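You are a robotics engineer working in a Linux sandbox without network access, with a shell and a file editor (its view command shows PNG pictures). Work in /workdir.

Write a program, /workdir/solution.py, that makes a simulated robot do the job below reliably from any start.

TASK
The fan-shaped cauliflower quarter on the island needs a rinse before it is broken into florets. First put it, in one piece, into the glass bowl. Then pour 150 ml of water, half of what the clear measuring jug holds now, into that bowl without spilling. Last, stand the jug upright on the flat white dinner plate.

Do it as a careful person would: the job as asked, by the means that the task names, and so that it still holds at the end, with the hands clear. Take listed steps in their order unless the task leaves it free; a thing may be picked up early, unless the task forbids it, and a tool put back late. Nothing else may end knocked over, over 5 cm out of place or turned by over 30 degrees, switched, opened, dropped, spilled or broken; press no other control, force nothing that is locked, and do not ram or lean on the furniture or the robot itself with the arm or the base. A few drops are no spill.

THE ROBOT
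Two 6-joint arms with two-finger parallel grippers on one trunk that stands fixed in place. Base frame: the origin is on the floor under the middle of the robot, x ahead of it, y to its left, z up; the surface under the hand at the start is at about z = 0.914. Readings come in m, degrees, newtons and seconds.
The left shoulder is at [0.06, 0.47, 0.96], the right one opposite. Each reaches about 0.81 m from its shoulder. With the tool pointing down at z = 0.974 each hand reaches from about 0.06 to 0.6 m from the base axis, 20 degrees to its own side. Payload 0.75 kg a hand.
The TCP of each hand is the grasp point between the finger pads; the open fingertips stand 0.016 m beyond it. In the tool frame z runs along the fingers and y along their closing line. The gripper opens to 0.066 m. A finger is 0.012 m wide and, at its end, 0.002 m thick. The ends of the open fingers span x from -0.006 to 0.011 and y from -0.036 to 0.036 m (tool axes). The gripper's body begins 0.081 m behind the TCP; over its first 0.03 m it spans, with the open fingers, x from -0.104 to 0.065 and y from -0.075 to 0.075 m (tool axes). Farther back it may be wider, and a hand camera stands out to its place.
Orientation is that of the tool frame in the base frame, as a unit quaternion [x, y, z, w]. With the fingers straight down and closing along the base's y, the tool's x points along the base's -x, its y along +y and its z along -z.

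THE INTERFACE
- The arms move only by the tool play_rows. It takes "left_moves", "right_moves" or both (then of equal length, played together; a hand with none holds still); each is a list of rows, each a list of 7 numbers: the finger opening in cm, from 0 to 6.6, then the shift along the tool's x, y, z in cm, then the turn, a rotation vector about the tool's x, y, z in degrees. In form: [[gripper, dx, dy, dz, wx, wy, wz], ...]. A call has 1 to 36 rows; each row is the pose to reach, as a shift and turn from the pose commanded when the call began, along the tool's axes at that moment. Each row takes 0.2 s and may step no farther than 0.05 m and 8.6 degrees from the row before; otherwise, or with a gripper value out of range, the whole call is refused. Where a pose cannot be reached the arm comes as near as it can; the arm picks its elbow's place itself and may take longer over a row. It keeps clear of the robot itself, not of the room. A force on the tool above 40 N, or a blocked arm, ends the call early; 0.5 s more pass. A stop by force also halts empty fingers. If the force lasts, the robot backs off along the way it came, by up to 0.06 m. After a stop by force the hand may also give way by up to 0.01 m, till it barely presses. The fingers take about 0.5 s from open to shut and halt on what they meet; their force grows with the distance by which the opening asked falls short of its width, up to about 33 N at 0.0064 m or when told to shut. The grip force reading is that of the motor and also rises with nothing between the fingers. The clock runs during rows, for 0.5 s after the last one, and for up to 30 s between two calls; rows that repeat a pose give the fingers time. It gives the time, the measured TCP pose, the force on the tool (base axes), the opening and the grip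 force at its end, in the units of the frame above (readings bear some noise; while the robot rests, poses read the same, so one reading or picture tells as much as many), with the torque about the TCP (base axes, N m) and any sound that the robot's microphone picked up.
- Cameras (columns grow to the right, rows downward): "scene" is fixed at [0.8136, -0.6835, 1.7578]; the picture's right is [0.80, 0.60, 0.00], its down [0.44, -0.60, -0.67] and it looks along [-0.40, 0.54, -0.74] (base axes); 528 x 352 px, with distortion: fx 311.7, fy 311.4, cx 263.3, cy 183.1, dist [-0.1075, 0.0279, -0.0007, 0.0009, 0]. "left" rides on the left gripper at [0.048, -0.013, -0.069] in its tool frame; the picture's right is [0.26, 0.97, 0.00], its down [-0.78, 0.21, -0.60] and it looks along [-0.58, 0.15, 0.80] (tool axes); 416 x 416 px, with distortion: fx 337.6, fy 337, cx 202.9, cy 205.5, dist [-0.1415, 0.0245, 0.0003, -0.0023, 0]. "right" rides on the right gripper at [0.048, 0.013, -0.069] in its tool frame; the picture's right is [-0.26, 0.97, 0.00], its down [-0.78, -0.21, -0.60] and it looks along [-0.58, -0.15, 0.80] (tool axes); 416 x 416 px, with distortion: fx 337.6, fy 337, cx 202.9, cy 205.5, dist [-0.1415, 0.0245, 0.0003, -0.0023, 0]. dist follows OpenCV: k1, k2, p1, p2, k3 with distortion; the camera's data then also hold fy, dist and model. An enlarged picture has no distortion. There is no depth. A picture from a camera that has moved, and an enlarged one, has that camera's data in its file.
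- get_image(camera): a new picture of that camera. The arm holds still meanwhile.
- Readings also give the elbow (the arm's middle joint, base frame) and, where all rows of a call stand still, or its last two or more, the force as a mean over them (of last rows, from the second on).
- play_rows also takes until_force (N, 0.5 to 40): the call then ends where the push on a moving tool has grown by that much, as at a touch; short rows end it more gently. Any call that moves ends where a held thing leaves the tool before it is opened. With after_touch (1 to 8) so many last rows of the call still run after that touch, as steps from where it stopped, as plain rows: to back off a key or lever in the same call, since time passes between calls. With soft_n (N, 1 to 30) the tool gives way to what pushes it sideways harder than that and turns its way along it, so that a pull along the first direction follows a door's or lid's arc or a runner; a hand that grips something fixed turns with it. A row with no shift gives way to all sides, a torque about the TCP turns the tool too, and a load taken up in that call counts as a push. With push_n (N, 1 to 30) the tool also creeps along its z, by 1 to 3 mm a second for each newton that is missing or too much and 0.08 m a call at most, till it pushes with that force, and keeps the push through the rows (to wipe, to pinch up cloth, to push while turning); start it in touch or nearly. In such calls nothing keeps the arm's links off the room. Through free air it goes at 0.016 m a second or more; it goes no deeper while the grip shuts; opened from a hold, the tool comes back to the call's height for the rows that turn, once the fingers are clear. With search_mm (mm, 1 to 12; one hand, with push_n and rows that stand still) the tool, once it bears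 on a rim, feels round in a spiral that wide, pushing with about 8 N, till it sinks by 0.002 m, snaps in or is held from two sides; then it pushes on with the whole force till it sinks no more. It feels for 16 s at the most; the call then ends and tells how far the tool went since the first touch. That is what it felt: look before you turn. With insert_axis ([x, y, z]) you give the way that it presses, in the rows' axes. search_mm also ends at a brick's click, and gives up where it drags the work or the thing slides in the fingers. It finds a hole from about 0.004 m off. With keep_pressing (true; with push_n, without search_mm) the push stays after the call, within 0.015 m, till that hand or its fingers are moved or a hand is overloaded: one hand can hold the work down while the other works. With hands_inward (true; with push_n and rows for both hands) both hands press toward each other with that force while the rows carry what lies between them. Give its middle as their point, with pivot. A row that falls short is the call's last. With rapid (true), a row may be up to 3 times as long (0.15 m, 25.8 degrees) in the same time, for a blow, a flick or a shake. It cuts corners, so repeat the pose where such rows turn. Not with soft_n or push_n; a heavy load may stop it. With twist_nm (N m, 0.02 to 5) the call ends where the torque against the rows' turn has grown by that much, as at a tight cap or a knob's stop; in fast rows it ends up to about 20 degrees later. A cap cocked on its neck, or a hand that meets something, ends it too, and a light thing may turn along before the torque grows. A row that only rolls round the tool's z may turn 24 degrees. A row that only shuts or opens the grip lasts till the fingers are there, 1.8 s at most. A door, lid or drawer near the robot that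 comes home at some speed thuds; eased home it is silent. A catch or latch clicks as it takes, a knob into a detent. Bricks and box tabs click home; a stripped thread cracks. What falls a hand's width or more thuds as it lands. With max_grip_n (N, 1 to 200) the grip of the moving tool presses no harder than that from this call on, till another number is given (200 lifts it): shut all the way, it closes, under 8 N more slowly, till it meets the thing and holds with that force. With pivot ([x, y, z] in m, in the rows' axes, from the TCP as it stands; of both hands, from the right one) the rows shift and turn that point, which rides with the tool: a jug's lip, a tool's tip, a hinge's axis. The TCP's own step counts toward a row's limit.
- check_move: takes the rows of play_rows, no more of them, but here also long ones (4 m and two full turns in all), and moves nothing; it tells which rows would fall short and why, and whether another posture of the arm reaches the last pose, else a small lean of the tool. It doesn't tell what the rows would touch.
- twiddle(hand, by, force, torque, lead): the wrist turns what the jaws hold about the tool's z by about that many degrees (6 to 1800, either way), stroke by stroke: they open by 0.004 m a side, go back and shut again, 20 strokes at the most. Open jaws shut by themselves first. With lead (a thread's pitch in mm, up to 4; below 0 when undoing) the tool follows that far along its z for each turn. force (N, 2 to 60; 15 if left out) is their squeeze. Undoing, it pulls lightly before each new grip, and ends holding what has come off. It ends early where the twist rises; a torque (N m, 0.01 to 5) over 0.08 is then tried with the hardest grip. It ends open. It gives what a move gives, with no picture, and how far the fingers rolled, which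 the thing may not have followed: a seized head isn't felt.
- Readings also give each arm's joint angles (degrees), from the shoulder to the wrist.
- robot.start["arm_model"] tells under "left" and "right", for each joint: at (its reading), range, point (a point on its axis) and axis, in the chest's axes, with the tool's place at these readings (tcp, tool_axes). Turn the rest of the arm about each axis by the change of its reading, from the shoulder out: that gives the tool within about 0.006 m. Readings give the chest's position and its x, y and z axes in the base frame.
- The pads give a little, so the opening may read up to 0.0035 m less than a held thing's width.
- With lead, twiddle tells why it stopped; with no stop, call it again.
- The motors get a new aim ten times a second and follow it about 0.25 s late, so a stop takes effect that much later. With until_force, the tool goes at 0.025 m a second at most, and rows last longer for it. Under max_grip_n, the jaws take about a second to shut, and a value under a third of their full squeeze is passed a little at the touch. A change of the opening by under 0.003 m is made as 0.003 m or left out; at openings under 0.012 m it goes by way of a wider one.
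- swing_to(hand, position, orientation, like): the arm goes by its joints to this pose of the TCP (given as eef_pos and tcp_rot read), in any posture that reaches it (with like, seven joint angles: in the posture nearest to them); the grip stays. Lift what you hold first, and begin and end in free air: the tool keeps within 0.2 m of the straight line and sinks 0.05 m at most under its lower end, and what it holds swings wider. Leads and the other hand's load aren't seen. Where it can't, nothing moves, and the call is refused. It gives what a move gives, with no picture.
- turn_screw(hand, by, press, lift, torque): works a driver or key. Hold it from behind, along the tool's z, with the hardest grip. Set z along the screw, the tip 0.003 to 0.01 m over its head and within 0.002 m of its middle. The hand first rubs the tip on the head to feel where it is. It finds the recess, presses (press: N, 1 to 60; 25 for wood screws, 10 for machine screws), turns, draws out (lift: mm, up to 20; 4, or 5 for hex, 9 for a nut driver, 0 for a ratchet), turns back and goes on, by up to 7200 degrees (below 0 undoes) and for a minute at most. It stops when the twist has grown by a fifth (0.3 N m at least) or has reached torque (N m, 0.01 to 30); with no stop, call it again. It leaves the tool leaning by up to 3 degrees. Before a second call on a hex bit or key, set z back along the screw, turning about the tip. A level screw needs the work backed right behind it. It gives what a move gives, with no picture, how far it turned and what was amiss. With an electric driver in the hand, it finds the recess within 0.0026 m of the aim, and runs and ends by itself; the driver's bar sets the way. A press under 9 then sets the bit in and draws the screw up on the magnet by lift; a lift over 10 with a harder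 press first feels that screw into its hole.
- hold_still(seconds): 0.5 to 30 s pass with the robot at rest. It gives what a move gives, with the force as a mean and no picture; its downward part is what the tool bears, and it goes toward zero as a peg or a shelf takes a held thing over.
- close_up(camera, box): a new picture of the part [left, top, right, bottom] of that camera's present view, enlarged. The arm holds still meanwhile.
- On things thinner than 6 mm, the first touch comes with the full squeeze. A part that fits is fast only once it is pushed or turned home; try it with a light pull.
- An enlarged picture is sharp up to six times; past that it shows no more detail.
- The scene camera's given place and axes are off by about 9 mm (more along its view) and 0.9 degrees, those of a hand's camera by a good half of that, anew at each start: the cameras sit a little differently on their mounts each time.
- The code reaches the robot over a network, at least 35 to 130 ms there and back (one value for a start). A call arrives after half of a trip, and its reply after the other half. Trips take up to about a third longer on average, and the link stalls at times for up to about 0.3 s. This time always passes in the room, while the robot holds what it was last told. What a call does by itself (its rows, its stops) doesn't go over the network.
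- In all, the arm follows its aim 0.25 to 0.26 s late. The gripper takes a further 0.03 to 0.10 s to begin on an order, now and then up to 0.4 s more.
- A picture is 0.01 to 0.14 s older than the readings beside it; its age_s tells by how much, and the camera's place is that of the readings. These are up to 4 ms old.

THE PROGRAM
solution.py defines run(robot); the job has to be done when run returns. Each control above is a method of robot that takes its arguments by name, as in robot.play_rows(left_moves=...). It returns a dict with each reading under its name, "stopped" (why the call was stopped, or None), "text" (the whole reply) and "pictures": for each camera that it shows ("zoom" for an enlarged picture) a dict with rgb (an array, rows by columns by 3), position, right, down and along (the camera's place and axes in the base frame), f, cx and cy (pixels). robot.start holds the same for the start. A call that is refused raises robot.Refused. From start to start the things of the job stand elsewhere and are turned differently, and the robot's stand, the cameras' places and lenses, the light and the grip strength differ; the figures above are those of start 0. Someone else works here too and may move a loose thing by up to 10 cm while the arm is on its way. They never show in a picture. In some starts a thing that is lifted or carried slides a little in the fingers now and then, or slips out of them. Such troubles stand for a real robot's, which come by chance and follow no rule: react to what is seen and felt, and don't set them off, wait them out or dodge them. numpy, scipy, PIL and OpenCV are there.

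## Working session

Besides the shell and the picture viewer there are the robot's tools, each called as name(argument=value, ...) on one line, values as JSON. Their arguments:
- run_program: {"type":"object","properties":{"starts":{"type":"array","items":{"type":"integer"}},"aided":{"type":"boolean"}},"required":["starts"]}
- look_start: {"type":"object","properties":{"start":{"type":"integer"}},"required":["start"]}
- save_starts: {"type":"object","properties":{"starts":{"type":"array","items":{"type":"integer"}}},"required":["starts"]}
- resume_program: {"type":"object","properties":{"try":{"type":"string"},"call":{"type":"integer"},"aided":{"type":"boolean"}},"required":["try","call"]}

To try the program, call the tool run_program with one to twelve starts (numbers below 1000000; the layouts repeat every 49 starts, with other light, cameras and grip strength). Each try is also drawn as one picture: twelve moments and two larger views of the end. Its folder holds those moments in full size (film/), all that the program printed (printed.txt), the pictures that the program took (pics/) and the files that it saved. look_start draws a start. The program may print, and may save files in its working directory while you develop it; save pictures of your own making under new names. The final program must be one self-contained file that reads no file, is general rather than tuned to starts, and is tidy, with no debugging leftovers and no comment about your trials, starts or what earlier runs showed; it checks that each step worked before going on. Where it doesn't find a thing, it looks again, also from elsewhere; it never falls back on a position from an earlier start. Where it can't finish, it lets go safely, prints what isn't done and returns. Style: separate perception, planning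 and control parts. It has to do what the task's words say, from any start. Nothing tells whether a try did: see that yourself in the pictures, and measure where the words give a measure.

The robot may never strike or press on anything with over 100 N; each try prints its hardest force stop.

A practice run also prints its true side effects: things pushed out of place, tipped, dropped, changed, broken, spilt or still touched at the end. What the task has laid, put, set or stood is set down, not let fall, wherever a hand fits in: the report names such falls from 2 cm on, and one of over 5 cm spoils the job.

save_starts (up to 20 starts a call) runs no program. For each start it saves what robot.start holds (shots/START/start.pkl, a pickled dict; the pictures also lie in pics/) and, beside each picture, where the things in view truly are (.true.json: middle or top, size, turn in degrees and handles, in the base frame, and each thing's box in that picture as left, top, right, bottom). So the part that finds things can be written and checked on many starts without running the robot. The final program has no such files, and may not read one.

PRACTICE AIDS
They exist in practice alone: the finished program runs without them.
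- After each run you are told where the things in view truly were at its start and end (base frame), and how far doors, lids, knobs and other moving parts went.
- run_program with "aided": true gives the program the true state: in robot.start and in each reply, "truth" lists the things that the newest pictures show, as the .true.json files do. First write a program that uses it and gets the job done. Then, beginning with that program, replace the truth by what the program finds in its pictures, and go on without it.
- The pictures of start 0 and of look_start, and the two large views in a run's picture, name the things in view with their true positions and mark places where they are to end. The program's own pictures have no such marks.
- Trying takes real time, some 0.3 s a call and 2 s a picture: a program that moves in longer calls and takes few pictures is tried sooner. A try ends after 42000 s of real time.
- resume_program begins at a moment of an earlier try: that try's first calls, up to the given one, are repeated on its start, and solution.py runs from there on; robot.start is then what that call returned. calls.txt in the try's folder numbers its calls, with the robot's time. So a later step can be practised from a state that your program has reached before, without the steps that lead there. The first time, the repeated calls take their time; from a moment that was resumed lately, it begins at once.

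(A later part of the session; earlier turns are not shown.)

View /workdir/view/a.png

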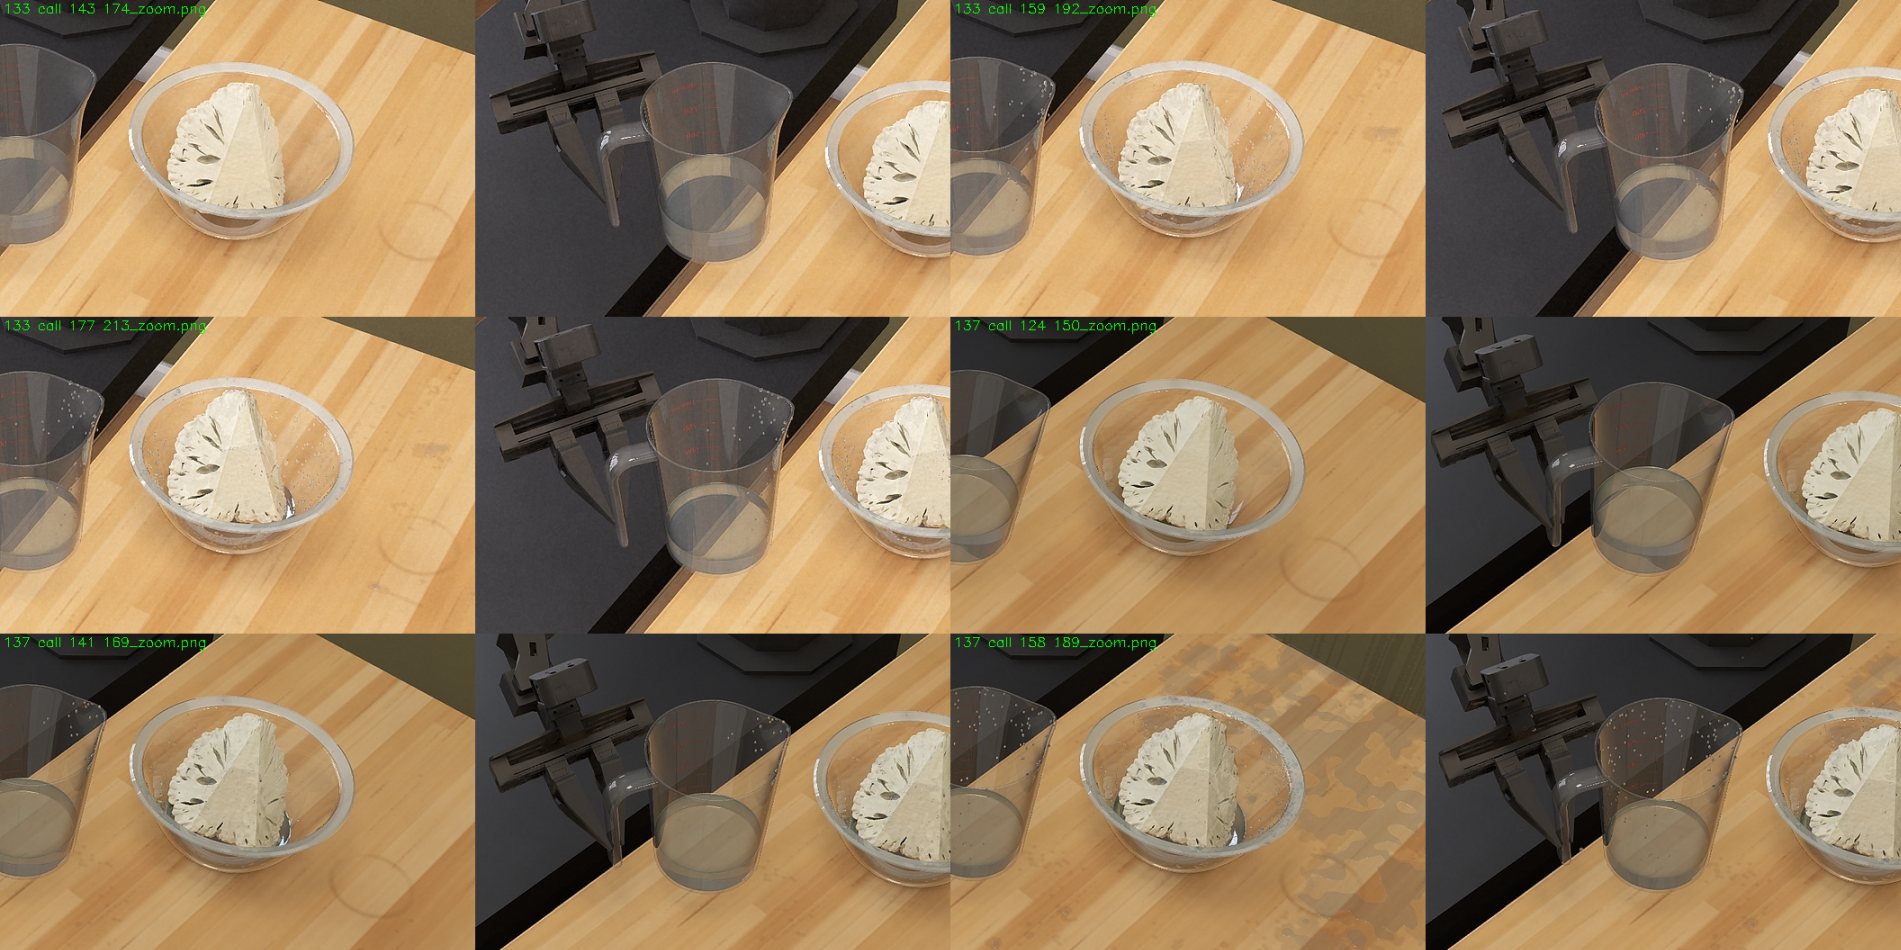

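View /workdir/runs/059_start134/film.png

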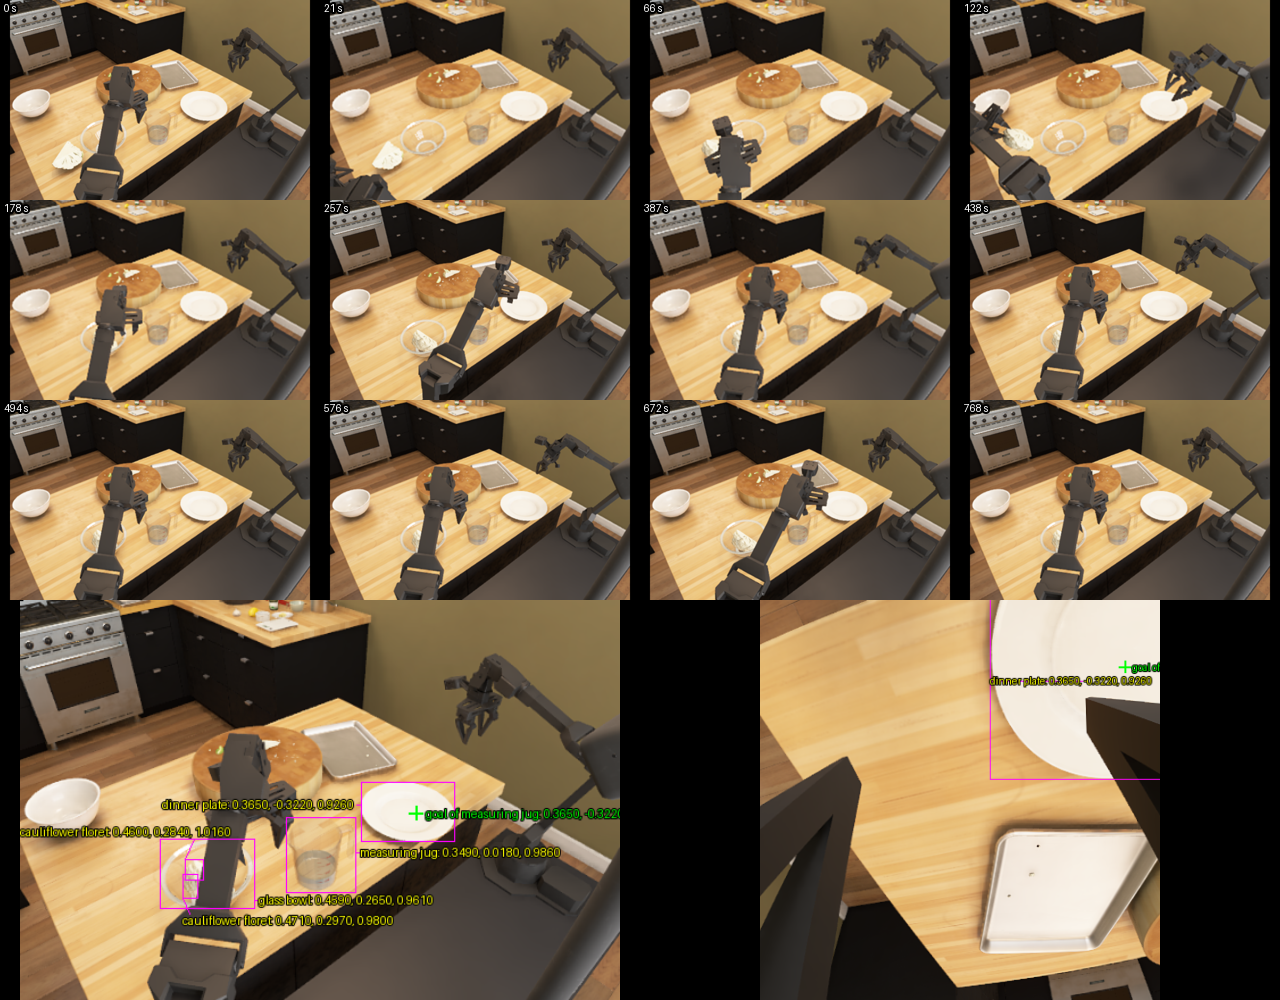

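```bash
cd /workdir; ls src; cat src/j_job.py
```

```text
a_geometry.py
c_edges.py
d_shapes.py
e_find.py
ee_cameras.py
f_arm.py
g_plan.py
h_control.py
i_workspace.py
j_job.py
# ----------------------------------------------------------------------------
# Control: the job
# ----------------------------------------------------------------------------


class Job:
    """A part of the task, done in steps; after a setback, what is held goes back and the step begins anew."""

    TRIES = 12

    def __init__(self, space):
        self.space = space
        self.hand = None
        self.setbacks = collections.Counter()

    def complete(self):
        for left in reversed(range(self.TRIES)):
            try:
                if self.done():
                    return True
                if left:
                    self.step()
            except Setback as setback:
                print(f"Setback: {setback}.")
                if not self.recover():
                    print("There is no safe place to let go of what the hand holds.")
                    break
        return False

    def retrace(self, way):
        """Follow a way back with the held thing, even after a halt; False if the hand does not get to its end."""
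        hand = self.hand
        for _ in range(3):
            with contextlib.suppress(Setback):
                hand.follow(way, step=0.012, rest=3)
            if gap(hand.pose, way[-1])[0] < 0.02 or not self.holding():
                return True
            way = way[int(np.argmin([gap(T, hand.pose)[0] for T in way])):]
        return False

    def recover(self):
        """Bring both hands home, empty; False if what is held could not be put down."""
        if self.hand is not None:
            self.setbacks[self.method()] += 1
            if self.hand.loaded and self.holding() and not self.take_back():
                return False
            self.hand.unload()
            with contextlib.suppress(Setback):
                self.let_go()
        self.hand = None
        for hand in self.space.hands.values():
            with contextlib.suppress(Setback):
                hand.fingers(Hand.WIDE, 2)
                self.space.park(hand)
        return True

    def withdraw(self, opening, away):
        """Open the working hand this far, take it to a pose clear of the thing, and bring both hands home."""
        hand = self.hand
        hand.fingers(opening, 5)
        hand.unload()
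        hand.follow([away], step=0.01)
        hand.fingers(Hand.WIDE, 2)
        self.hand = None
        for free in (hand, self.space.other(hand)):
            self.space.park(free)


class QuarterJob(Job):
    """Putting the quarter into the bowl in one piece."""

    RELEASE_HEIGHT = 0.009

    def done(self):
        space = self.space
        bowl = space.locate(Bowl)
        centre = bowl[:3, 3] + Z * 0.055
        inside = paleness(space.cameras.view("scene", centre, 0.17), centre, 0.04) > 0.6
        if inside:
            space.things.pop(Quarter, None)
        return inside

    def method(self):
        return self.hand

    def holding(self):
        return self.hand.width > Pinch.WIDTHS[0] - 0.008

    def take_back(self):
        return self.retrace(self.hand.track[::-1])

    def let_go(self):
        self.withdraw(Hand.WIDE, backed(self.hand.goal, 0.08))

    def step(self):
        Q = self.space.locate(Quarter)
        if Quarter.propped(Q):
            self.move_into_bowl(Q)
        else:
            self.prop_up(Q)

    def choose_hand(self, Q, method):
        """The hand, its pose on the quarter and its posture that suit the method best."""
        options = []
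        for hand, (price, tool) in itertools.product(self.space.hands.values(), method.tools()):
            path = [Q @ tool @ look for look in method.LOOKS] + [Q @ tool]
            cost, posture = tool_cost(hand.arm, path, without(self.space.things, Quarter))
            if method is Pinch and np.isfinite(cost):
                cost += way_into_bowl(hand.arm, posture, Q, tool, self.space.things)[0]
            options.append((cost + price + 0.5 * self.setbacks[hand], hand, tool, posture))
        cost, *choice = min(options, key=lambda option: option[0])
        if not np.isfinite(cost):
            raise Setback("no hand can get at the quarter's narrow end")
        return choice

    def sight(self, Q, tool, look, far):
        """Look at the quarter from near the tool's pose on it, until it shows where it is expected."""
        space, hand = self.space, self.hand
        for _ in range(3):
            if not np.isfinite(hand.arm.strain([Q @ tool @ look, Q @ tool], hand.joints)[0]):
                raise Setback("the quarter is out of reach")
            hand.reach(Q @ tool @ look, tolerance=0.005)
            view, expected = space.cameras.view(hand.side).halved(), Q
            if far:
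                score, Q = fit_around(view, Quarter.outline, spins(Q, (0, -4, 4)), 0.055, lean=1.0, spin=2.0)
            else:
                score, Q = nudge(view, Quarter.outline, Q, tool[:3, 3], 0.014)
            if score < (space.SURE if far else space.GLIMPSE):
                break
            if gap(Q @ tool, expected @ tool)[0] < (0.025 if far else 0.01):
                return Q
        raise Setback("the quarter is not where it was")

    def approach(self, hand, Q, tool, posture, looks):
        """Bring the open hand up to the quarter in stages, with a new look at each; gives the quarter's pose."""
        self.space.travel(hand, Q @ tool @ looks[0], posture)
        self.hand = hand
        Q = self.sight(Q, tool, looks[0], True)
        self.space.register(Quarter, Q)
        for look in looks[1:]:
            Q = self.sight(Q, tool, look, False)
        return Q

    def prop_up(self, Q):
        hand, tool, posture = self.choose_hand(Q, Cradle)
        Q = self.approach(hand, Q, tool, posture, Cradle.LOOKS)
        path, away = Cradle.path(Q)
        hand.opening = Cradle.OPENING
        hand.reach(backed(path[0], 0.012))
        hand.follow(path, step=0.006, rest=2)
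        hand.trim(tolerance=0.004)
        self.space.things[Quarter] = Quarter.resting(Q @ pose(Quarter.PROPPED, Cradle.ROLLS_BY))
        self.withdraw(Cradle.OPENING, away)

    def pinch(self, hand, Q, tool, posture):
        Q = self.approach(hand, Q, tool, posture, Pinch.LOOKS)
        hand.opening = Pinch.OPENING
        hand.follow([backed(Q @ tool, 0.003)], step=0.006, rest=0)
        hand.reach(Q @ tool)
        hand.shut(2.0)
        if not Pinch.WIDTHS[0] < hand.width < Pinch.WIDTHS[1]:
            raise Setback("the fingers did not meet the quarter's narrow end")
        hand.shut(Pinch.FORCE, 5)
        return Q

    def move_into_bowl(self, Q):
        hand, tool, posture = self.choose_hand(Q, Pinch)
        held = inverse(self.pinch(hand, Q, tool, posture)) @ hand.goal
        hand.load(0.0)
        self.bring_over_bowl(held)
        self.lower(held, 0.04)
        self.sight_bowl(held)
        for above in (0.025, self.RELEASE_HEIGHT):
            self.lower(held, above)
        del self.space.things[Quarter]
        self.let_go()

    def bring_over_bowl(self, held):
        """Carry the quarter to above the bowl, following the bowl if it is moved meanwhile."""
        space, hand = self.space, self.hand
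        space.recheck(Bowl)
        for _ in range(3):
            bowl = space.things[Bowl]
            cost, way = way_into_bowl(hand.arm, hand.joints, hand.goal @ inverse(held), held, space.things)
            if not np.isfinite(cost):
                raise Setback("there is no way from the quarter to the bowl")
            hand.follow([way[1] @ held], step=0.004, rest=0)
            hand.follow([way[2] @ held], step=0.008)
            hand.trim(1)
            hand.follow([way[3] @ held], step=0.015, turn=4)
            hand.trim()
            space.recheck(Bowl)
            if gap(bowl, space.things[Bowl])[0] < 0.01:
                return
        raise Setback("the quarter does not come over the bowl")

    def sight_bowl(self, held):
        """Make the readings agree better with the arcs of the rim that the hand sees past the quarter."""
        space, hand = self.space, self.hand
        view, bowl = space.cameras.view(hand.side), space.things[Bowl]
        view.hide_solid(apply(hand.pose @ inverse(held), Quarter.POINTS))
        score, seen = nudge(view.halved(), Bowl.outline, bowl, Z * Bowl.SOLID[2], 0.02)
        off = (seen - bowl)[:3, 3] * np.interp(score, (0.12, 0.3), (0, 1)) * (0.8, 0.8, 0.5)
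        space.things[Bowl] = shifted(bowl, off)

    def lower(self, held, above):
        """Bring the held quarter to this height above its resting place in the bowl."""
        hand = self.hand
        if not self.holding():
            raise Setback("the quarter slipped out")
        Q = hand.goal @ inverse(held)
        hand.reach(in_bowl(Q, self.space.things[Bowl], above) @ held, 0.007)


class JugJob(Job):
    """Pouring the portion into the bowl and standing the jug on the plate.

    For a held jug at J the hand reads J @ held.
    """

    def __init__(self, space):
        super().__init__(space)
        self.grips = list(Grip.every([hand.arm for hand in space.hands.values()]))
        self.water, self.holds = space.water, 0
        self.slid = self.misread = 0.0
        self.last_rest = self.grip = self.held = None

    def done(self):
        if not self.water.poured:
            return False
        jug, plate = (self.space.locate(kind) for kind in (Jug, Plate))
        return level_distance(jug[:3, 3], plate[:3, 3]) < Plate.FLOOR_RADIUS - Jug.FOOT + 0.01

    def method(self):
        return self.grip

    def holding(self):
        return self.hand.width > 0.003

    def check_hold(self):
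        if not self.holding():
            raise Setback("the jug slipped out")
        if self.hand.width <= Feeling.ON_PADS or self.slid > Grip.ROOM_TO_SLIDE:
            raise Setback("the jug has slid in the fingers and needs a new hold")

    def may_rest(self, J):
        """Whether the held jug, which hangs at J, can be stood on the table below and left there."""
        space, rest = self.space, Jug.resting(J)
        things = without(space.things, Jug)
        return (tilt_of(J) < 8 and within(space.table, rest) > 0.07
                and clearance(placed_balls([rest], Jug.BALLS), things) > 0.015
                and np.isfinite(Grip(self.grip.arm, self.held, True).cost_at_rest(rest, things)))

    def take_back(self):
        """Go back to the first free part of the table, at most to where the jug was lifted, and stand it there."""
        way = []
        for tool in self.hand.track[::-1]:
            way.append(shifted(tool, Z * self.slid))
            J = tool @ inverse(self.held)
            if level_distance(tool[:3, 3], self.hand.track[0][:3, 3]) < 0.005 or self.may_rest(J):
                break
        if not self.retrace(way):
            return False
        if self.holding():
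            with contextlib.suppress(Setback):
                self.land(Jug.resting(J))
        return True

    def let_go(self):
        self.withdraw(self.grip.opening, self.grip.away(self.hand.goal, 0.075))

    def tools(self, jugs):
        return [J @ self.held for J in jugs]

    def shift(self, by):
        self.space.shift(by * (1, 1, 0))
        self.last_rest = shifted(self.last_rest, by * (1, 1, 0))

    def plan(self, grip=None, now=None, tool=None):
        """The next Carry; if given, in this grip, from this posture and with the tool lying so on the jug."""
        space = self.space
        grips = [Grip(g.arm, tool, g.carries) if g is grip and tool is not None else g for g in self.grips]
        prices = [g.price + 0.7 * self.setbacks[g] + 0.3 * self.holds for g in self.grips]
        routes = JugRoutes(grips, prices, space.things, space.table, self.last_rest, space.cameras.scene[:3, 3])
        chain = routes.chain(not self.water.poured, grip and self.grips.index(grip), now)
        if chain is None:
            raise Setback("no way was found to move the jug")
        return chain[0]

    def plan_onward(self):
        self.space.things[Jug] = self.hand.goal @ inverse(self.held)
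        return self.plan(self.grip, self.hand.joints, self.held)

    def step(self):
        space = self.space
        for kind in (Bowl, Plate, Jug):
            self.last_rest = space.locate(kind)
        for _ in range(0 if self.water.poured else 2):
            space.gauge()
        self.take(self.plan())
        self.holds += 1
        if not self.grip.carries:
            return self.turn(self.plan_onward())
        self.lift()
        for _ in range(3):
            self.check_hold()
            space.recheck(Plate if self.water.poured else Bowl)
            carry = self.plan_onward()
            if carry.side is None:
                self.carry(carry.path[1:-1])
                return self.set_down(carry.path[-1])
            self.carry(carry.path[1:])
            self.pour(carry.side)
        raise Setback("the arm cannot tilt the jug over the bowl")

    def as_taken(self, seen, hand, grip):
        """The pose at which the hand has to take a jug that it sees there: turned as it seems, placed as it is."""
        J, place = unskewed(seen, self.space.things[Jug], hand.pose), grip.tool[:3, 3]
        return shifted(seen, apply(J, place) - apply(seen, place))

    def inspect(self, hand, carry):
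        """Look at the jug with the hand that is to take it; gives its pose as that hand has to take it."""
        space = self.space
        known = space.things[Jug]
        for choice, enough in enumerate(space.ENOUGH + np.array([0.1, 0.06, 0.03])):
            space.stand_off(hand, apply(known, (0.045, 0, 0.08)), 0.27, choice, carry.posture)
            view = space.cameras.view(hand.side)
            score, seen = fit_around(view, space.outline(Jug), spins(known, (0, -4, 4)), 0.05, spin=0.7)
            if score > enough:
                break
            space.recheck(Jug)
            if choice == 2 or gap(known, space.things[Jug])[0] > 0.02:
                raise Setback("the jug is not where it was")
        space.register(Jug, unskewed(seen, known, hand.pose))
        return self.as_taken(seen, hand, carry.grip)

    def close_in(self, J):
        """Look at the jug at about J from just before the hold; gives the tool's pose in the hold."""
        space, hand, grip = self.space, self.hand, self.grip
        for distance in (0.075, 0.06):
            hand.reach(grip.away(J @ grip.tool, distance), tolerance=0.004)
            view = space.cameras.view(hand.side).halved()
            score, seen = nudge(view, space.outline(Jug), J, grip.tool[:3, 3], 0.025)
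            if score > space.ENOUGH + 0.03:
                return self.as_taken(seen, hand, grip) @ grip.tool
        if grip.carries:
            raise Setback("the jug's handle is not to be seen")
        return J @ grip.tool

    def shut_at(self, tool, opening, force):
        """Take the fingers, this far open, to a pose and shut them; gives their opening."""
        hand = self.hand
        hand.fingers(opening, 3)
        hand.reach(tool, 0.008)
        hand.shut(force)
        return hand.width

    def take_handle(self, tool):
        """Feel for where the handle leaves the fingers' pads, and hold it in their middle."""
        opening = self.grip.opening
        for depth in Feeling.DEPTHS:
            width, opening = self.shut_at(self.grip.away(tool, -depth), opening, 200.0), Feeling.OPENING
            if width <= Feeling.ON_PADS:
                break
        for _ in range(2):
            if not 0.003 < width < 0.014:
                raise Setback("the fingers missed the handle")
            depth -= Feeling.too_deep(width)
            width = self.shut_at(self.grip.away(tool, -depth), opening, 200.0)
            if Feeling.ON_PADS < width < 0.014:
                return
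        raise Setback("the fingers do not hold the handle well")

    def take(self, carry):
        space, grip = self.space, carry.grip
        hand = space.hands[grip.arm.side]
        space.park(space.other(hand))
        J = self.inspect(hand, carry)
        self.last_rest = space.things[Jug]
        ready = grip.away(J @ grip.tool, 0.085)
        space.travel(hand, ready, hand.arm.way([ready], self.plan(grip, carry.posture).posture)[0])
        self.hand, self.grip, self.slid = hand, grip, 0.0
        tool = self.close_in(J)
        hand.opening = grip.opening
        hand.reach(grip.away(tool, 0.035))
        if grip.carries:
            self.take_handle(tool)
        elif not 0.002 < self.shut_at(tool, grip.opening, 15.0) < 0.015:
            raise Setback("the fingers missed the jug's rim")
        self.shift((hand.goal - self.last_rest @ grip.tool)[:3, 3])
        self.held = inverse(self.last_rest) @ hand.goal

    def turn(self, carry):
        self.hand.follow(self.tools(shifted(J, Z * 0.003) for J in carry.path), step=0.008, turn=3, rest=2)
        self.space.things[Jug] = carry.path[-1]
        self.let_go()

    def lift(self):
        self.held = inverse(Grip.DROOP) @ self.held
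        self.hand.load(Hand.JUG_TRAIL)
        self.hand.follow(self.tools([shifted(self.last_rest, Z * 0.065)]), step=0.007)
        self.hand.trim()

    def carry(self, path):
        self.hand.follow(self.tools(path[:1]), step=0.012, rest=0)
        self.hand.follow(self.tools(path), step=0.014, turn=4, rest=2)
        self.hand.trim()

    def look(self, reference, with_water):
        """A Sighting of the held jug beside the reference thing."""
        if not self.holding():
            raise Setback("the jug slipped out")
        return self.space.relate(self.hand.pose @ inverse(self.held), reference, with_water)

    def adjust(self, seen, point, most_sag):
        """Make the readings agree with how far the jug is seen to have slid and sagged, and where this point of it is.

        The edges that show of its clear wall lie a little inside, so it seems farther away than it is.
        It cannot slide upwards: where it seems to, the hand's height is misread in this posture.
        Gives the degrees by which it leans towards its spout beyond the sag that is allowed for.
        """
        tool, hold = self.hand.pose, self.held[:3, 3]
        ray = Jug.middle(seen.pose) - seen.eye
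        J = shifted(seen.pose, -0.016 * ray)
        J = shifted(J, 0.25 * ray * (tool[2, 3] - apply(J, hold)[2]) / ray[2])
        slide, sag = tool[2, 3] - apply(J, hold)[2], rotvec(self.held @ inverse(tool) @ J)[1]
        allowed = np.clip(sag, -most_sag, most_sag)
        self.held = shifted(turned(self.held, -allowed * Y, hold), Z * slide)
        self.misread += min(self.slid + slide, 0)
        self.slid = max(self.slid + slide, 0)
        self.shift(apply(tool @ inverse(self.held), point) - apply(J, point))
        return allowed - sag

    def measure(self):
        """Note the water in the held jug from two looks that agree; gives the last Sighting."""
        volumes = []
        for _ in range(5):
            self.space.link.call("hold_still", seconds=1)
            seen = self.look(Bowl, True)
            volumes.append(seen.volume)
            if len(volumes) > 1 and abs(volumes[-1] - volumes[-2]) < 8:
                self.water.note(np.mean(volumes[-2:]), held=True)
                return seen
        raise Setback("the water's level is not to be seen")

    def pour(self, side):
        """Pour in helpings until the portion is out, or until the jug has to be brought to another side."""
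        self.water.start_over()
        self.misread = 0.0
        for helping in range(14):
            lean = self.adjust(self.measure(), Z * Jug.HEIGHT, 0 if helping else Grip.SAG_WHEN_TILTED)
            if self.water.poured:
                break
            self.check_hold()
            tilt = self.water.next_tilt(lean)
            side = self.best_side(side, tilt)
            if side is None:
                break
            self.tilt(side, tilt)
        self.held = shifted(self.held, -Z * self.misread)
        self.space.park(self.space.other(self.hand))

    def best_side(self, side, tilt):
        """The side, near the given one, from which the jug as it is held pours most easily; None if it does not."""
        space, grip = self.space, Grip(self.grip.arm, self.held, True)
        here, things = self.hand.goal @ inverse(self.held), without(space.things, Jug)

        def cost(other):
            jugs = pouring(grip.arm, things[Bowl], other, np.linspace(0, tilt + 2, 13))
            way_there = grip.cost(through([here, jugs[0]], 0.01, 3), things, self.hand.joints)[0]
            tilting = grip.cost_to_pour(jugs, things, space.table, space.cameras.scene[:3, 3], self.hand.joints)
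            return 0.06 * abs(other - side) + 0.1 * way_there + tilting

        best = min(side + np.arange(-15, 16, 5), key=cost)
        return best if np.isfinite(cost(best)) else None

    def tilt(self, side, tilt):
        """Tilt the jug over the bowl, let it run out and right it again."""
        space, hand = self.space, self.hand

        def tools(angles):
            return self.tools(pouring(hand.arm, space.things[Bowl], side, angles))

        hand.follow(tools([0]), step=0.01, turn=3, rest=0)
        upright = len(hand.track)
        hand.follow(tools(np.arange(4, 49, 4)))
        hand.trim()
        self.check_hold()
        if gap(hand.pose, hand.goal)[0] > 0.015:
            raise Setback("the jug does not come over the bowl")
        hand.follow(tools([*np.linspace(50, tilt - 8, 5), *np.arange(tilt - 7, tilt - 1.5)]))
        behind = np.clip(tilt - 2 - tilt_of(hand.pose @ inverse(self.held)), -1, 2)
        hand.follow(tools(np.linspace(tilt - 2, tilt + behind, 4)[1:]))
        space.link.call("hold_still", seconds=4)
        hand.follow(tools([*np.arange(tilt - 2, 0, -4), 0]), rest=2)
        del hand.track[upright:]
        hand.trim(1)

    def set_down(self, J):
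        space, hand = self.space, self.hand
        hand.reach(shifted(J, Z * 0.05) @ self.held, 0.008)
        if J[2, 3] > TABLE + Plate.FLOOR / 2:
            space.things[Jug] = J
            self.adjust(self.look(Plate, False), np.zeros(3), np.inf)
            J = standing(space.things[Plate][:3, 3], yaw_of(J), J[2, 3])
            hand.reach(shifted(J, Z * 0.05) @ self.held, 0.008)
        self.land(J)
        self.let_go()

    def land(self, J):
        """Lower the jug to J and pass its weight to what it stands on."""
        self.space.things[Jug] = Jug.resting(J)
        self.hand.follow(self.tools([J]), step=0.005, rest=0)
        self.hand.unload()
        self.hand.follow(self.tools([shifted(J, -Z * 0.004) @ Grip.DROOP]), step=0.004, turn=1, rest=3)


def run(robot):
    space = Workspace(robot)
    try:
        space.survey()
    except Setback as setback:
        return print(f"Nothing is done: {setback}.")
    if not QuarterJob(space).complete():
        return print("Not done: the quarter is not in the bowl, no water is poured and the jug is not on the plate.")
    if not JugJob(space).complete():
        unpoured = "" if space.water.poured else "the portion is not poured and "
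        return print(f"Not done: {unpoured}the jug is not on the plate.")
    print(f"Done: the quarter and about {space.water.out:.0f} ml of water are in the bowl; the jug is on the plate.")
```

```bash
cd /workdir; sed -n 148,182p runs/059_start133/calls.txt | cut -c1-220; echo ------; sed -n 130,162p runs/059_start137/calls.txt | cut -c1-220; echo; cat runs/059_start137/printed.txt | cut -c1-200; echo; cat runs/059_start133/printed.txt | cut -c1-200
```

```text
148 230.0 s close_up
149 230.4 s close_up
150 230.8 s close_up
151 234.6 s play_rows
152 237.8 s play_rows
153 238.9 s play_rows
154 241.9 s play_rows
155 243.3 s play_rows
156 248.0 s hold_still
157 252.8 s play_rows
158 253.8 s play_rows
159 255.4 s hold_still
160 255.6 s close_up
161 256.0 s close_up
162 256.4 s close_up
163 264.1 s hold_still
164 264.2 s close_up
165 264.6 s close_up
166 265.0 s close_up
167 271.9 s play_rows
168 275.1 s play_rows
169 276.2 s play_rows
170 277.2 s play_rows
171 278.2 s play_rows
172 281.2 s play_rows
173 282.7 s play_rows
174 287.3 s hold_still
175 292.7 s play_rows
176 293.8 s play_rows
177 295.4 s hold_still
178 295.5 s close_up
179 295.8 s close_up
180 296.1 s close_up
181 300.2 s hold_still
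182 300.3 s close_up
------
130 194.5 s close_up
131 194.8 s close_up
132 198.5 s play_rows
133 202.1 s play_rows
134 203.1 s play_rows
135 204.0 s play_rows
136 207.0 s play_rows
137 208.4 s play_rows
138 213.0 s hold_still
139 218.2 s play_rows
140 219.2 s play_rows
141 220.8 s hold_still
142 220.9 s close_up
143 221.3 s close_up
144 221.6 s close_up
145 228.4 s hold_still
146 228.5 s close_up
147 228.9 s close_up
148 229.2 s close_up
149 235.2 s play_rows
150 238.8 s play_rows
151 239.8 s play_rows
152 240.8 s play_rows
153 243.8 s play_rows
154 245.2 s play_rows
155 249.7 s hold_still
156 254.7 s play_rows
157 255.7 s play_rows
158 257.3 s hold_still
159 257.4 s close_up
160 257.8 s close_up
161 258.2 s close_up
162 264.9 s hold_still

Done: the quarter and about 188 ml of water are in the bowl; the jug is on the plate.

Done: the quarter and about 148 ml of water are in the bowl; the jug is on the plate.
```

```bash
cd /workdir; cat src/i_workspace.py; grep -n "def pouring" -A32 src/g_plan.py; grep -n "def cost_to_pour" -A25 src/g_plan.py; grep -n "class Water" -A75 src/g_plan.py
```

```text
# ----------------------------------------------------------------------------
# Control: looking around and moving among the things
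# ----------------------------------------------------------------------------


class Workspace:
    """The hands, the cameras, and where the things were last seen."""

    MIDDLE, EXTENT = np.array([0.5, 0.0, TABLE]), (0.3, 0.62)
    SURE, ENOUGH, GLIMPSE = 0.5, 0.33, 0.25

    def __init__(self, robot):
        self.link = Link(robot)
        self.hands = {side: Hand(self.link, side) for side in ("left", "right")}
        self.cameras = Cameras(self.link, self.hands)
        self.things, self.table = {}, None
        self.water = Water()

    @property
    def holder(self):
        return next((hand for hand in self.hands.values() if hand.loaded), None)

    def other(self, hand):
        return self.hands["left" if hand.side == "right" else "right"]

    def travel(self, hand, T, posture):
        """Take an empty hand through free air, moving the other aside if it is in the way."""
        other = self.other(hand)
        legs = free_route(hand.arm, hand.pose, hand.joints, T, posture, self.things, other.balls())
        if legs is None and T is not hand.home and other is not self.holder and not other.parked:
            self.park(other)
            return self.travel(hand, T, posture)
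        if legs is None:
            raise Setback(f"the {hand.side} hand has no free way")
        for goal, joints in legs:
            if joints is None:
                hand.follow([goal], rest=0)
            else:
                hand.swing(goal, joints)

    def park(self, hand):
        if not hand.parked:
            self.travel(hand, hand.home, hand.home_posture)

    def stand_off(self, hand, point, distance, choice=0, like=None, beside=0.0):
        """Aim a hand's camera at the point, or this far beside it; each further choice looks from another side."""
        options = viewpoints(hand.arm, self.cameras.on_tool[hand.side], point, distance, self.things,
                             self.other(hand).balls(), like, beside)
        for _ in range(choice):
            options = [o for o in options if gap(o[0], options[0][0])[0] > 0.15]
        if not options:
            raise Setback(f"the {hand.side} camera has no clear view")
        self.travel(hand, *options[0])
        hand.follow([options[0][0]], rest=2)

    def outline(self, kind):
        return Jug.filled(self.water.level) if kind is Jug else kind.outline

    def fit(self, kind, view, guess, reach):
        """The agreement and pose of a resting thing within reach of a guess."""
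        if kind is Jug:
            return fit_jug(view, self.outline(Jug), guess, reach)
        if kind is Quarter:
            return fit_quarter(view, guess, reach)
        return fit_around(view, kind.outline, [guess], reach)

    def candidates(self, kind, view):
        """Likely places of a thing anywhere in a picture, leaving out those that other things take up."""
        guesses, shape = kind.search(self.MIDDLE + X * 0.3 * (kind is Block), self.water.level)
        found = scan(view, shape, guesses, self.EXTENT, 0.008 if kind is Quarter else 0.005, 12)
        return [T for _, T in found if self.has_room(kind, T)]

    def has_room(self, kind, T):
        if self.table is not None and within(self.table, T) < -0.03:
            return False
        return all(level_distance(T[:3, 3], U[:3, 3]) > 0.7 * (kind.SOLID[0] + other.SOLID[0])
                   for other, U in without(self.things, kind).items() if {kind, other} != {Jug, Plate})

    def enlarged(self, camera, kind, T):
        return self.cameras.view(camera, kind.middle(T), kind.SIZE + 0.04)

    def search(self, camera, kind):
        """Fits of a thing at the likely places in a camera's picture."""
        for place in self.candidates(kind, self.cameras.view(camera))[:3]:
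            guess = pose(self.things.get(kind, np.eye(4))[:3, :3], place[:3, 3])
            yield self.fit(kind, self.enlarged(camera, kind, guess), guess, 0.035)

    def fits_in_place(self, camera, kind):
        if kind in self.things:
            yield self.fit(kind, self.enlarged(camera, kind, self.things[kind]), self.things[kind], 0.035)

    def scene_fits(self, kind):
        yield from self.fits_in_place("scene", kind)
        yield from self.search("scene", kind)

    def all_fits(self, kind):
        """Fits of a thing, from the quickest look to the most thorough; a hand that goes to look clears the view."""
        yield from self.scene_fits(kind)
        last = self.things[kind][:3, 3] if kind in self.things else self.MIDDLE
        for hand in sorted(self.hands.values(), key=lambda hand: level_distance(hand.arm.shoulder, last)):
            with contextlib.suppress(Setback):
                self.stand_off(hand, last + Y * 0.15 * np.sign(hand.arm.shoulder[1]) * (kind not in self.things), 0.45)
                yield from self.scene_fits(kind)
                yield from self.fits_in_place(hand.side, kind)
                yield from self.search(hand.side, kind)
                self.park(hand)

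    def note(self, kind, fits, enough):
        """Note a thing's place from the first sure fit or else the best one; False if none is good enough."""
        best = (0.0, None)
        for fit in fits:
            best = max(best, fit, key=lambda f: f[0])
            if best[0] > self.SURE:
                break
        if best[0] >= enough:
            self.things[kind] = kind.resting(best[1])
        return best[0] >= enough

    def recheck(self, kind):
        """Note where a resting thing is now, if the scene camera can tell."""
        self.note(kind, self.scene_fits(kind), self.ENOUGH + 0.1)

    def locate(self, kind):
        """Find a resting thing anew, and note where it is."""
        if not self.note(kind, self.all_fits(kind), self.ENOUGH):
            raise Setback(f"the {kind.__name__.lower()} is nowhere to be seen")
        return self.things[kind]

    def survey(self):
        for kind in (Bowl, Plate, Quarter, Jug):
            self.locate(kind)
        view = self.cameras.view("scene")
        for guess in self.candidates(Block, view)[:1]:
            self.things[Block] = Block.resting(fit_near(view, Block.outline, guess, 3)[1])
        self.table = table_outline(view, np.array([T[:2, 3] for T in self.things.values()]))

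    def shift(self, by):
        """Move all that is known, and what the scene camera will see, so that it agrees with a hand's readings."""
        self.cameras.scene_shift += by
        self.things = {kind: shifted(T, by) for kind, T in self.things.items()}
        self.table = np.float32(self.table + by[:2])

    def register(self, kind, T):
        """Note that a hand sees the thing at T, and make the scene camera agree."""
        known = self.things[kind]
        score, seen = fit_around(self.enlarged("scene", kind, known), self.outline(kind), [known], 0.02)
        if score > self.ENOUGH + 0.1 and level_distance(T[:3, 3], seen[:3, 3]) < 0.06:
            self.shift((T - seen)[:3, 3] * (1, 1, 0))
        self.things[kind] = kind.resting(T)

    def gauge(self):
        """Note how much water the standing jug holds, if the scene camera can tell."""
        known = self.things[Jug]
        view = self.enlarged("scene", Jug, known)
        seen = sight_water(view, fit_around(view, self.outline(Jug), [known], 0.02)[1], *self.water.bounds())
        if seen.water_score * legibility(view, seen.pose) > self.SURE:
            self.water.note(seen.volume)

    def compare(self, camera, expected, reference):
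        """One camera's Sighting of the held jug, placed by what it sees of a resting reference thing.

        Before a dark background, much of the jug is taken for the arm, so it is also sought in the bare picture.
        """
        known = self.things[reference]
        if not all(self.cameras.faces(camera, p) for p in (Jug.middle(expected), reference.middle(known))):
            return UNSEEN
        score, base = fit_around(self.enlarged(camera, reference, known), reference.outline, [known], 0.05)
        if score < self.ENOUGH:
            return UNSEEN
        view = self.enlarged(camera, Jug, expected)
        view.pose = pose(place=known[:3, 3]) @ inverse(upright_turn(base)) @ pose(place=-base[:3, 3]) @ view.pose
        view.doubt = (0.0, 0.3)
        seen = max((sight_held_jug(v, expected, *self.water.bounds()) for v in (view, view.bare())), key=quality)
        return seen._replace(score=min(score + 0.1, seen.score),
                             water_score=seen.water_score * legibility(view, seen.pose))

    def relate(self, expected, reference, with_water):
        """A Sighting of the held jug among the resting things: from the scene camera, or else from the other hand."""
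        def clarity(seen):
            return min(seen.score, seen.water_score - 0.1) if with_water else seen.score

        self.recheck(reference)
        best, observer = self.compare("scene", expected, reference), self.other(self.holder)
        middle = Jug.middle(expected)
        for choice in range(2):
            if clarity(best) < (self.SURE + 0.1 if with_water and not choice else self.ENOUGH + 0.1):
                with contextlib.suppress(Setback):
                    beside = 0.3 * (self.things[reference][:3, 3] - middle)
                    self.stand_off(observer, middle, 0.42, choice, beside=beside)
                    best = max(best, self.compare(observer.side, expected, reference), key=clarity)
        if clarity(best) < self.ENOUGH:
            raise Setback("the jug is not to be seen well in the hand")
        return best


167:def pouring(arm, bowl, side, tilts):
168-    """The jug's poses at these tilts, pouring from a bearing of the bowl: upright it hangs beside the rim.
169-
170-    An arm that has far to reach pours into the nearer half of the bowl.
171-    """
172-    towards_arm, across = (arm.shoulder - bowl[:3, 3]) * (1, 1, 0), heading(side + 90)
173-    nearer = np.interp(np.linalg.norm(towards_arm), (0.57, 0.65), (0, 0.03))
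174-    target = bowl[:3, 3] + across * (across @ unit(towards_arm)) * nearer
175-    poses = []
176-    for tilt in tilts:
177-        out, height = (np.interp(tilt, (0, 50, 60), values) for values in ((0.14, 0.035, 0.03), (0.195, 0.175, 0.16)))
178-        R = rotation(Z * side) @ rotation(-Y * tilt)
179-        poses.append(pose(R, target + heading(side) * out + Z * height - R @ Jug.LIP))
180-    return poses
181-
182-
183-def carrying(start, end, height, long_way):
184-    """The jug's poses from start to end, upright, with its base at least this high between them."""
185-    spin = wrap(yaw_of(end) - yaw_of(start))
186-    spin -= 360 * np.sign(spin) * long_way
187-    shares = np.linspace(0, 1, 2 + int(max(abs(spin) / 8, level_distance(start[:3, 3], end[:3, 3]) / 0.03)))
188-    return ([start] + [standing(start[:3, 3] + (end - start)[:3, 3] * s, yaw_of(start) + spin * s, TABLE + height)
189-                       for s in shares] + [end])
190-
191-
192-class Carry:
193-    """One hold on the jug: the grip, the jug's path, and the bowl's side if the path leads to the pour."""
194-
195-    def __init__(self, grip, path, posture, side):
196-        self.grip, self.path, self.posture, self.side = grip, path, posture, side
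197-
198-
199-class JugRoutes:
140:    def cost_to_pour(self, jugs, things, table, eye, now=None):
141-        """Like cost; the wrist should stay well bent, and the jug hang over the table where the eye sees its side."""
142-        cost, posture = self.cost(jugs, things, now)
143-        if np.isfinite(cost):
144-            tools, water = [J @ self.tool for J in jugs], apply(jugs[0], Z * 0.03)
145-            sight = np.insert(water + np.outer(np.linspace(0, 0.5, 15), unit(eye - water)), 3, 0, axis=1)
146-            cost += (penalty(np.abs(self.arm.way(tools, posture)[:, 4]).min(), 8, 35)
147-                     + np.interp(within(table, jugs[0]), (0, 0.055), (1.6, 0))
148-                     + np.interp(elevation(eye - water), (60, 72), (0, 2))
149-                     + min(penalty(separation(sight, self.arm.balls(tools[:1])), -0.02, 0.06), 1.4))
150-        return cost
151-
152-
153-class Feeling:
154-    """Behind their pads the fingers are hollow, so how far they shut on the handle tells when they reach too far."""
155-
156-    ON_PADS, OPENING = 0.00915, 0.018
157-    # Any deeper, the gripper's body would push the jug.
158-    DEPTHS = (0.004, 0.01)
159-
160-    @classmethod
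161-    def too_deep(cls, width):
162-        """How far fingers that shut to this width in a probe reach beyond the best hold."""
163-        return np.interp(width, (0.0044, 0.0055, 0.0066, 0.0085, cls.ON_PADS, 0.0096),
164-                         (0.023, 0.019, 0.014, 0.0095, 0.006, 0.005))
165-
301:class Water:
302-    """What is known of the water in the jug, and the tilts that pour the portion in a few helpings."""
303-
304-    # The jug keeps this many millilitres at this tilt, and so many fewer for each further degree.
305-    KEEPS, AT_TILT, PER_DEGREE = 235.0, 64.0, 16.0
306-    TOLERANCE, RESERVE = 7.0, 55.0
307-    # The held jug seems to have this many millilitres more in it than it has.
308-    SEEMS_MORE = 4.0
309-
310-    def __init__(self):
311-        self.left, self.at_first = 2 * PORTION, [2 * PORTION]
312-        self.begun, self.bias = False, self.SEEMS_MORE
313-        self.tilt = self.before = None
314-
315-    @property
316-    def level(self):
317-        return Jug.level(self.left)
318-
319-    @property
320-    def out(self):
321-        return np.median(self.at_first) - self.left
322-
323-    @property
324-    def poured(self):
325-        return self.begun and self.out > PORTION - self.TOLERANCE
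326-
327-    def bounds(self):
328-        """The least and the most millilitres that may be left."""
329-        return 70.0 if self.begun else self.left - 60, self.left + 60
330-
331-    def note(self, left, held=False):
332-        """Note a reading. Readings of the held jug err partly alike, and the one before the pour tells how."""
333-        if not self.begun and held:
334-            self.bias = self.SEEMS_MORE + 0.5 * np.clip(left - np.median(self.at_first), -16, 20)
335-        elif not self.begun:
336-            self.at_first.append(left)
337-        self.left = left - self.bias * held
338-
339-    def start_over(self):
340-        """Forget the last tilt, as the jug is held in another way."""
341-        self.tilt = None
342-
343-    def next_tilt(self, lean):
344-        """The tilt for the next helping: at first well short of the goal, then most of the remaining way.
345-
346-        The jug may keep most of the lean, in degrees towards its spout, that it has in the fingers.
347-        """
348-        excess = PORTION - self.out
349-        if self.tilt is None:
350-            keep = self.left - excess + self.RESERVE
351-            self.tilt = self.AT_TILT + (self.KEEPS - keep) / self.PER_DEGREE - 0.9 * max(lean, 0)
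352-        else:
353-            nothing_ran = self.left > self.before - 3
354-            self.tilt += max(0.8 * excess / self.PER_DEGREE, 0.7 * nothing_ran)
355-        self.begun, self.before = True, self.left
356-        return self.tilt
357-
358-
```

```bash
cd /workdir; ls runs/059_start137 runs/059_start137/film; ls runs/059_start137/pics | tail -50; cat dev/t_pour.py; grep -n "def paleness" -A25 src/*.py; cat src/ee_cameras.py
```

```text
runs/059_start137:
calls.txt
film
film.png
pics
printed.txt
solution.py

runs/059_start137/film:
00_0s.png
01_8s.png
02_16s.png
03_46s.png
04_79s.png
05_99s.png
06_133s.png
07_158s.png
08_198s.png
09_255s.png
10_302s.png
11_374s.png
169_zoom.json
169_zoom.png
172_zoom.json
172_zoom.png
173_zoom.json
173_zoom.png
174_zoom.json
174_zoom.png
187_zoom.json
187_zoom.png
188_zoom.json
188_zoom.png
189_zoom.json
189_zoom.png
191_zoom.json
191_zoom.png
192_zoom.json
192_zoom.png
193_zoom.json
193_zoom.png
194_zoom.json
194_zoom.png
209_zoom.json
209_zoom.png
210_zoom.json
210_zoom.png
211_zoom.json
211_zoom.png
212_zoom.json
212_zoom.png
214_zoom.json
214_zoom.png
217_right.json
217_right.png
218_zoom.json
218_zoom.png
221_right.json
221_right.png
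238_zoom.json
238_zoom.png
245_zoom.json
245_zoom.png
246_zoom.json
246_zoom.png
247_zoom.json
247_zoom.png
258_zoom.json
258_zoom.png
259_zoom.json
259_zoom.png
exec(open('dev/lib.py').read())
ims=[]
for r in sys.argv[1:]:
    r='runs/'+r
    calls=[l.split() for l in open(r+'/calls.txt')]
    zs=sorted(glob.glob(r+'/pics/*_zoom.png')); ks=[i for i,c in enumerate(calls) if c[3]=='close_up']; pic=dict(zip(ks,zs))
    for i,c in enumerate(calls):
        if c[3]=='hold_still' and calls[i-1][3]=='play_rows' and all(x[3]=='close_up' for x in calls[i+1:i+4]):
            ims.append(label(np.hstack([cv2.imread(pic[i+2])[:352],cv2.imread(pic[i+3])[:352]]),f'{r[-3:]} call {i+1} {pic[i+3][-12:]}'))
sheet(ims,2,k=.9)
src/e_find.py:165:def paleness(view, centre, radius):
src/e_find.py-166-    """The share of a level disc that shows cauliflower white instead of wood or glass."""
src/e_find.py-167-    points = np.vstack([centre + heading(np.arange(0, 360, 15.0)) * r for r in np.linspace(0.2, 1, 5) * radius])
src/e_find.py-168-    pixels = view.project(points)
src/e_find.py-169-    colour = view.sample(pixels[None])[0]
src/e_find.py-170-    wood = np.median(view.sample(view.project(centre + heading(np.arange(0, 360, 5.0)) * 0.13)[None])[0], axis=0)
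src/e_find.py-171-    shown = view.shows(pixels)
src/e_find.py-172-    return np.sum(((colour - wood) @ PALE > 0.15) & shown) / max(shown.sum(), 0.5 * len(points))
src/e_find.py-173-
src/e_find.py-174-
class Cameras:
    """Takes pictures and gives them as Views in the frame in which the hands move."""

    def __init__(self, link, hands):
        self.link, self.hands = link, hands
        self.scene_shift = np.zeros(3)
        self.wide = {name: View(picture) for name, picture in link.readings["pictures"].items()}
        self.scene = self.wide["scene"].pose
        self.mount_error = {side: camera_mount_error(self.wide[side], hand.pose) for side, hand in hands.items()}
        self.on_tool = {side: self.mount_error[side] @ inverse(hand.pose) @ self.wide[side].pose
                        for side, hand in hands.items()}

    def present(self, camera):
        """A View that has the camera's present pose."""
        self.wide[camera].pose = (shifted(self.scene, self.scene_shift) if camera == "scene"
                                  else self.hands[camera].pose @ self.on_tool[camera])
        return self.wide[camera]

    def faces(self, camera, point):
        wide = self.present(camera)
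        return wide.frames(wide.project(point), 15)

    def box(self, camera, point, radius):
        """The part of the camera's picture that shows a ball around the point."""
        wide = self.present(camera)
        half = wide.size / wide.size[1] * np.clip(radius * wide.scale(point), wide.size[1] / 12, wide.size[1] / 2)
        middle = np.clip(wide.project(point), half, wide.size - half)
        return np.concatenate([middle - half, middle + half]).astype(int).tolist()

    def view(self, camera, point=None, radius=None):
        """A new picture, enlarged around the point if one is given."""
        if point is None:
            picture = self.link.call("get_image", camera=camera)["pictures"][camera]
        else:
            picture = self.link.call("close_up", camera=camera, box=self.box(camera, point, radius))["pictures"]["zoom"]
        if camera == "scene":
            view = View(picture)
            view.pose = shifted(view.pose, self.scene_shift)
        else:
            view, tool = View(picture, (0.005, 3.0)), self.hands[camera].pose
            view.pose = tool @ self.mount_error[camera] @ inverse(tool) @ view.pose
            for corners in finger_solids(self.hands[camera].width):
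                view.hide_solid(apply(tool, corners))
        for hand in self.hands.values():
            if hand.side != camera:
                view.hide_arm(hand.balls())
        return view
```

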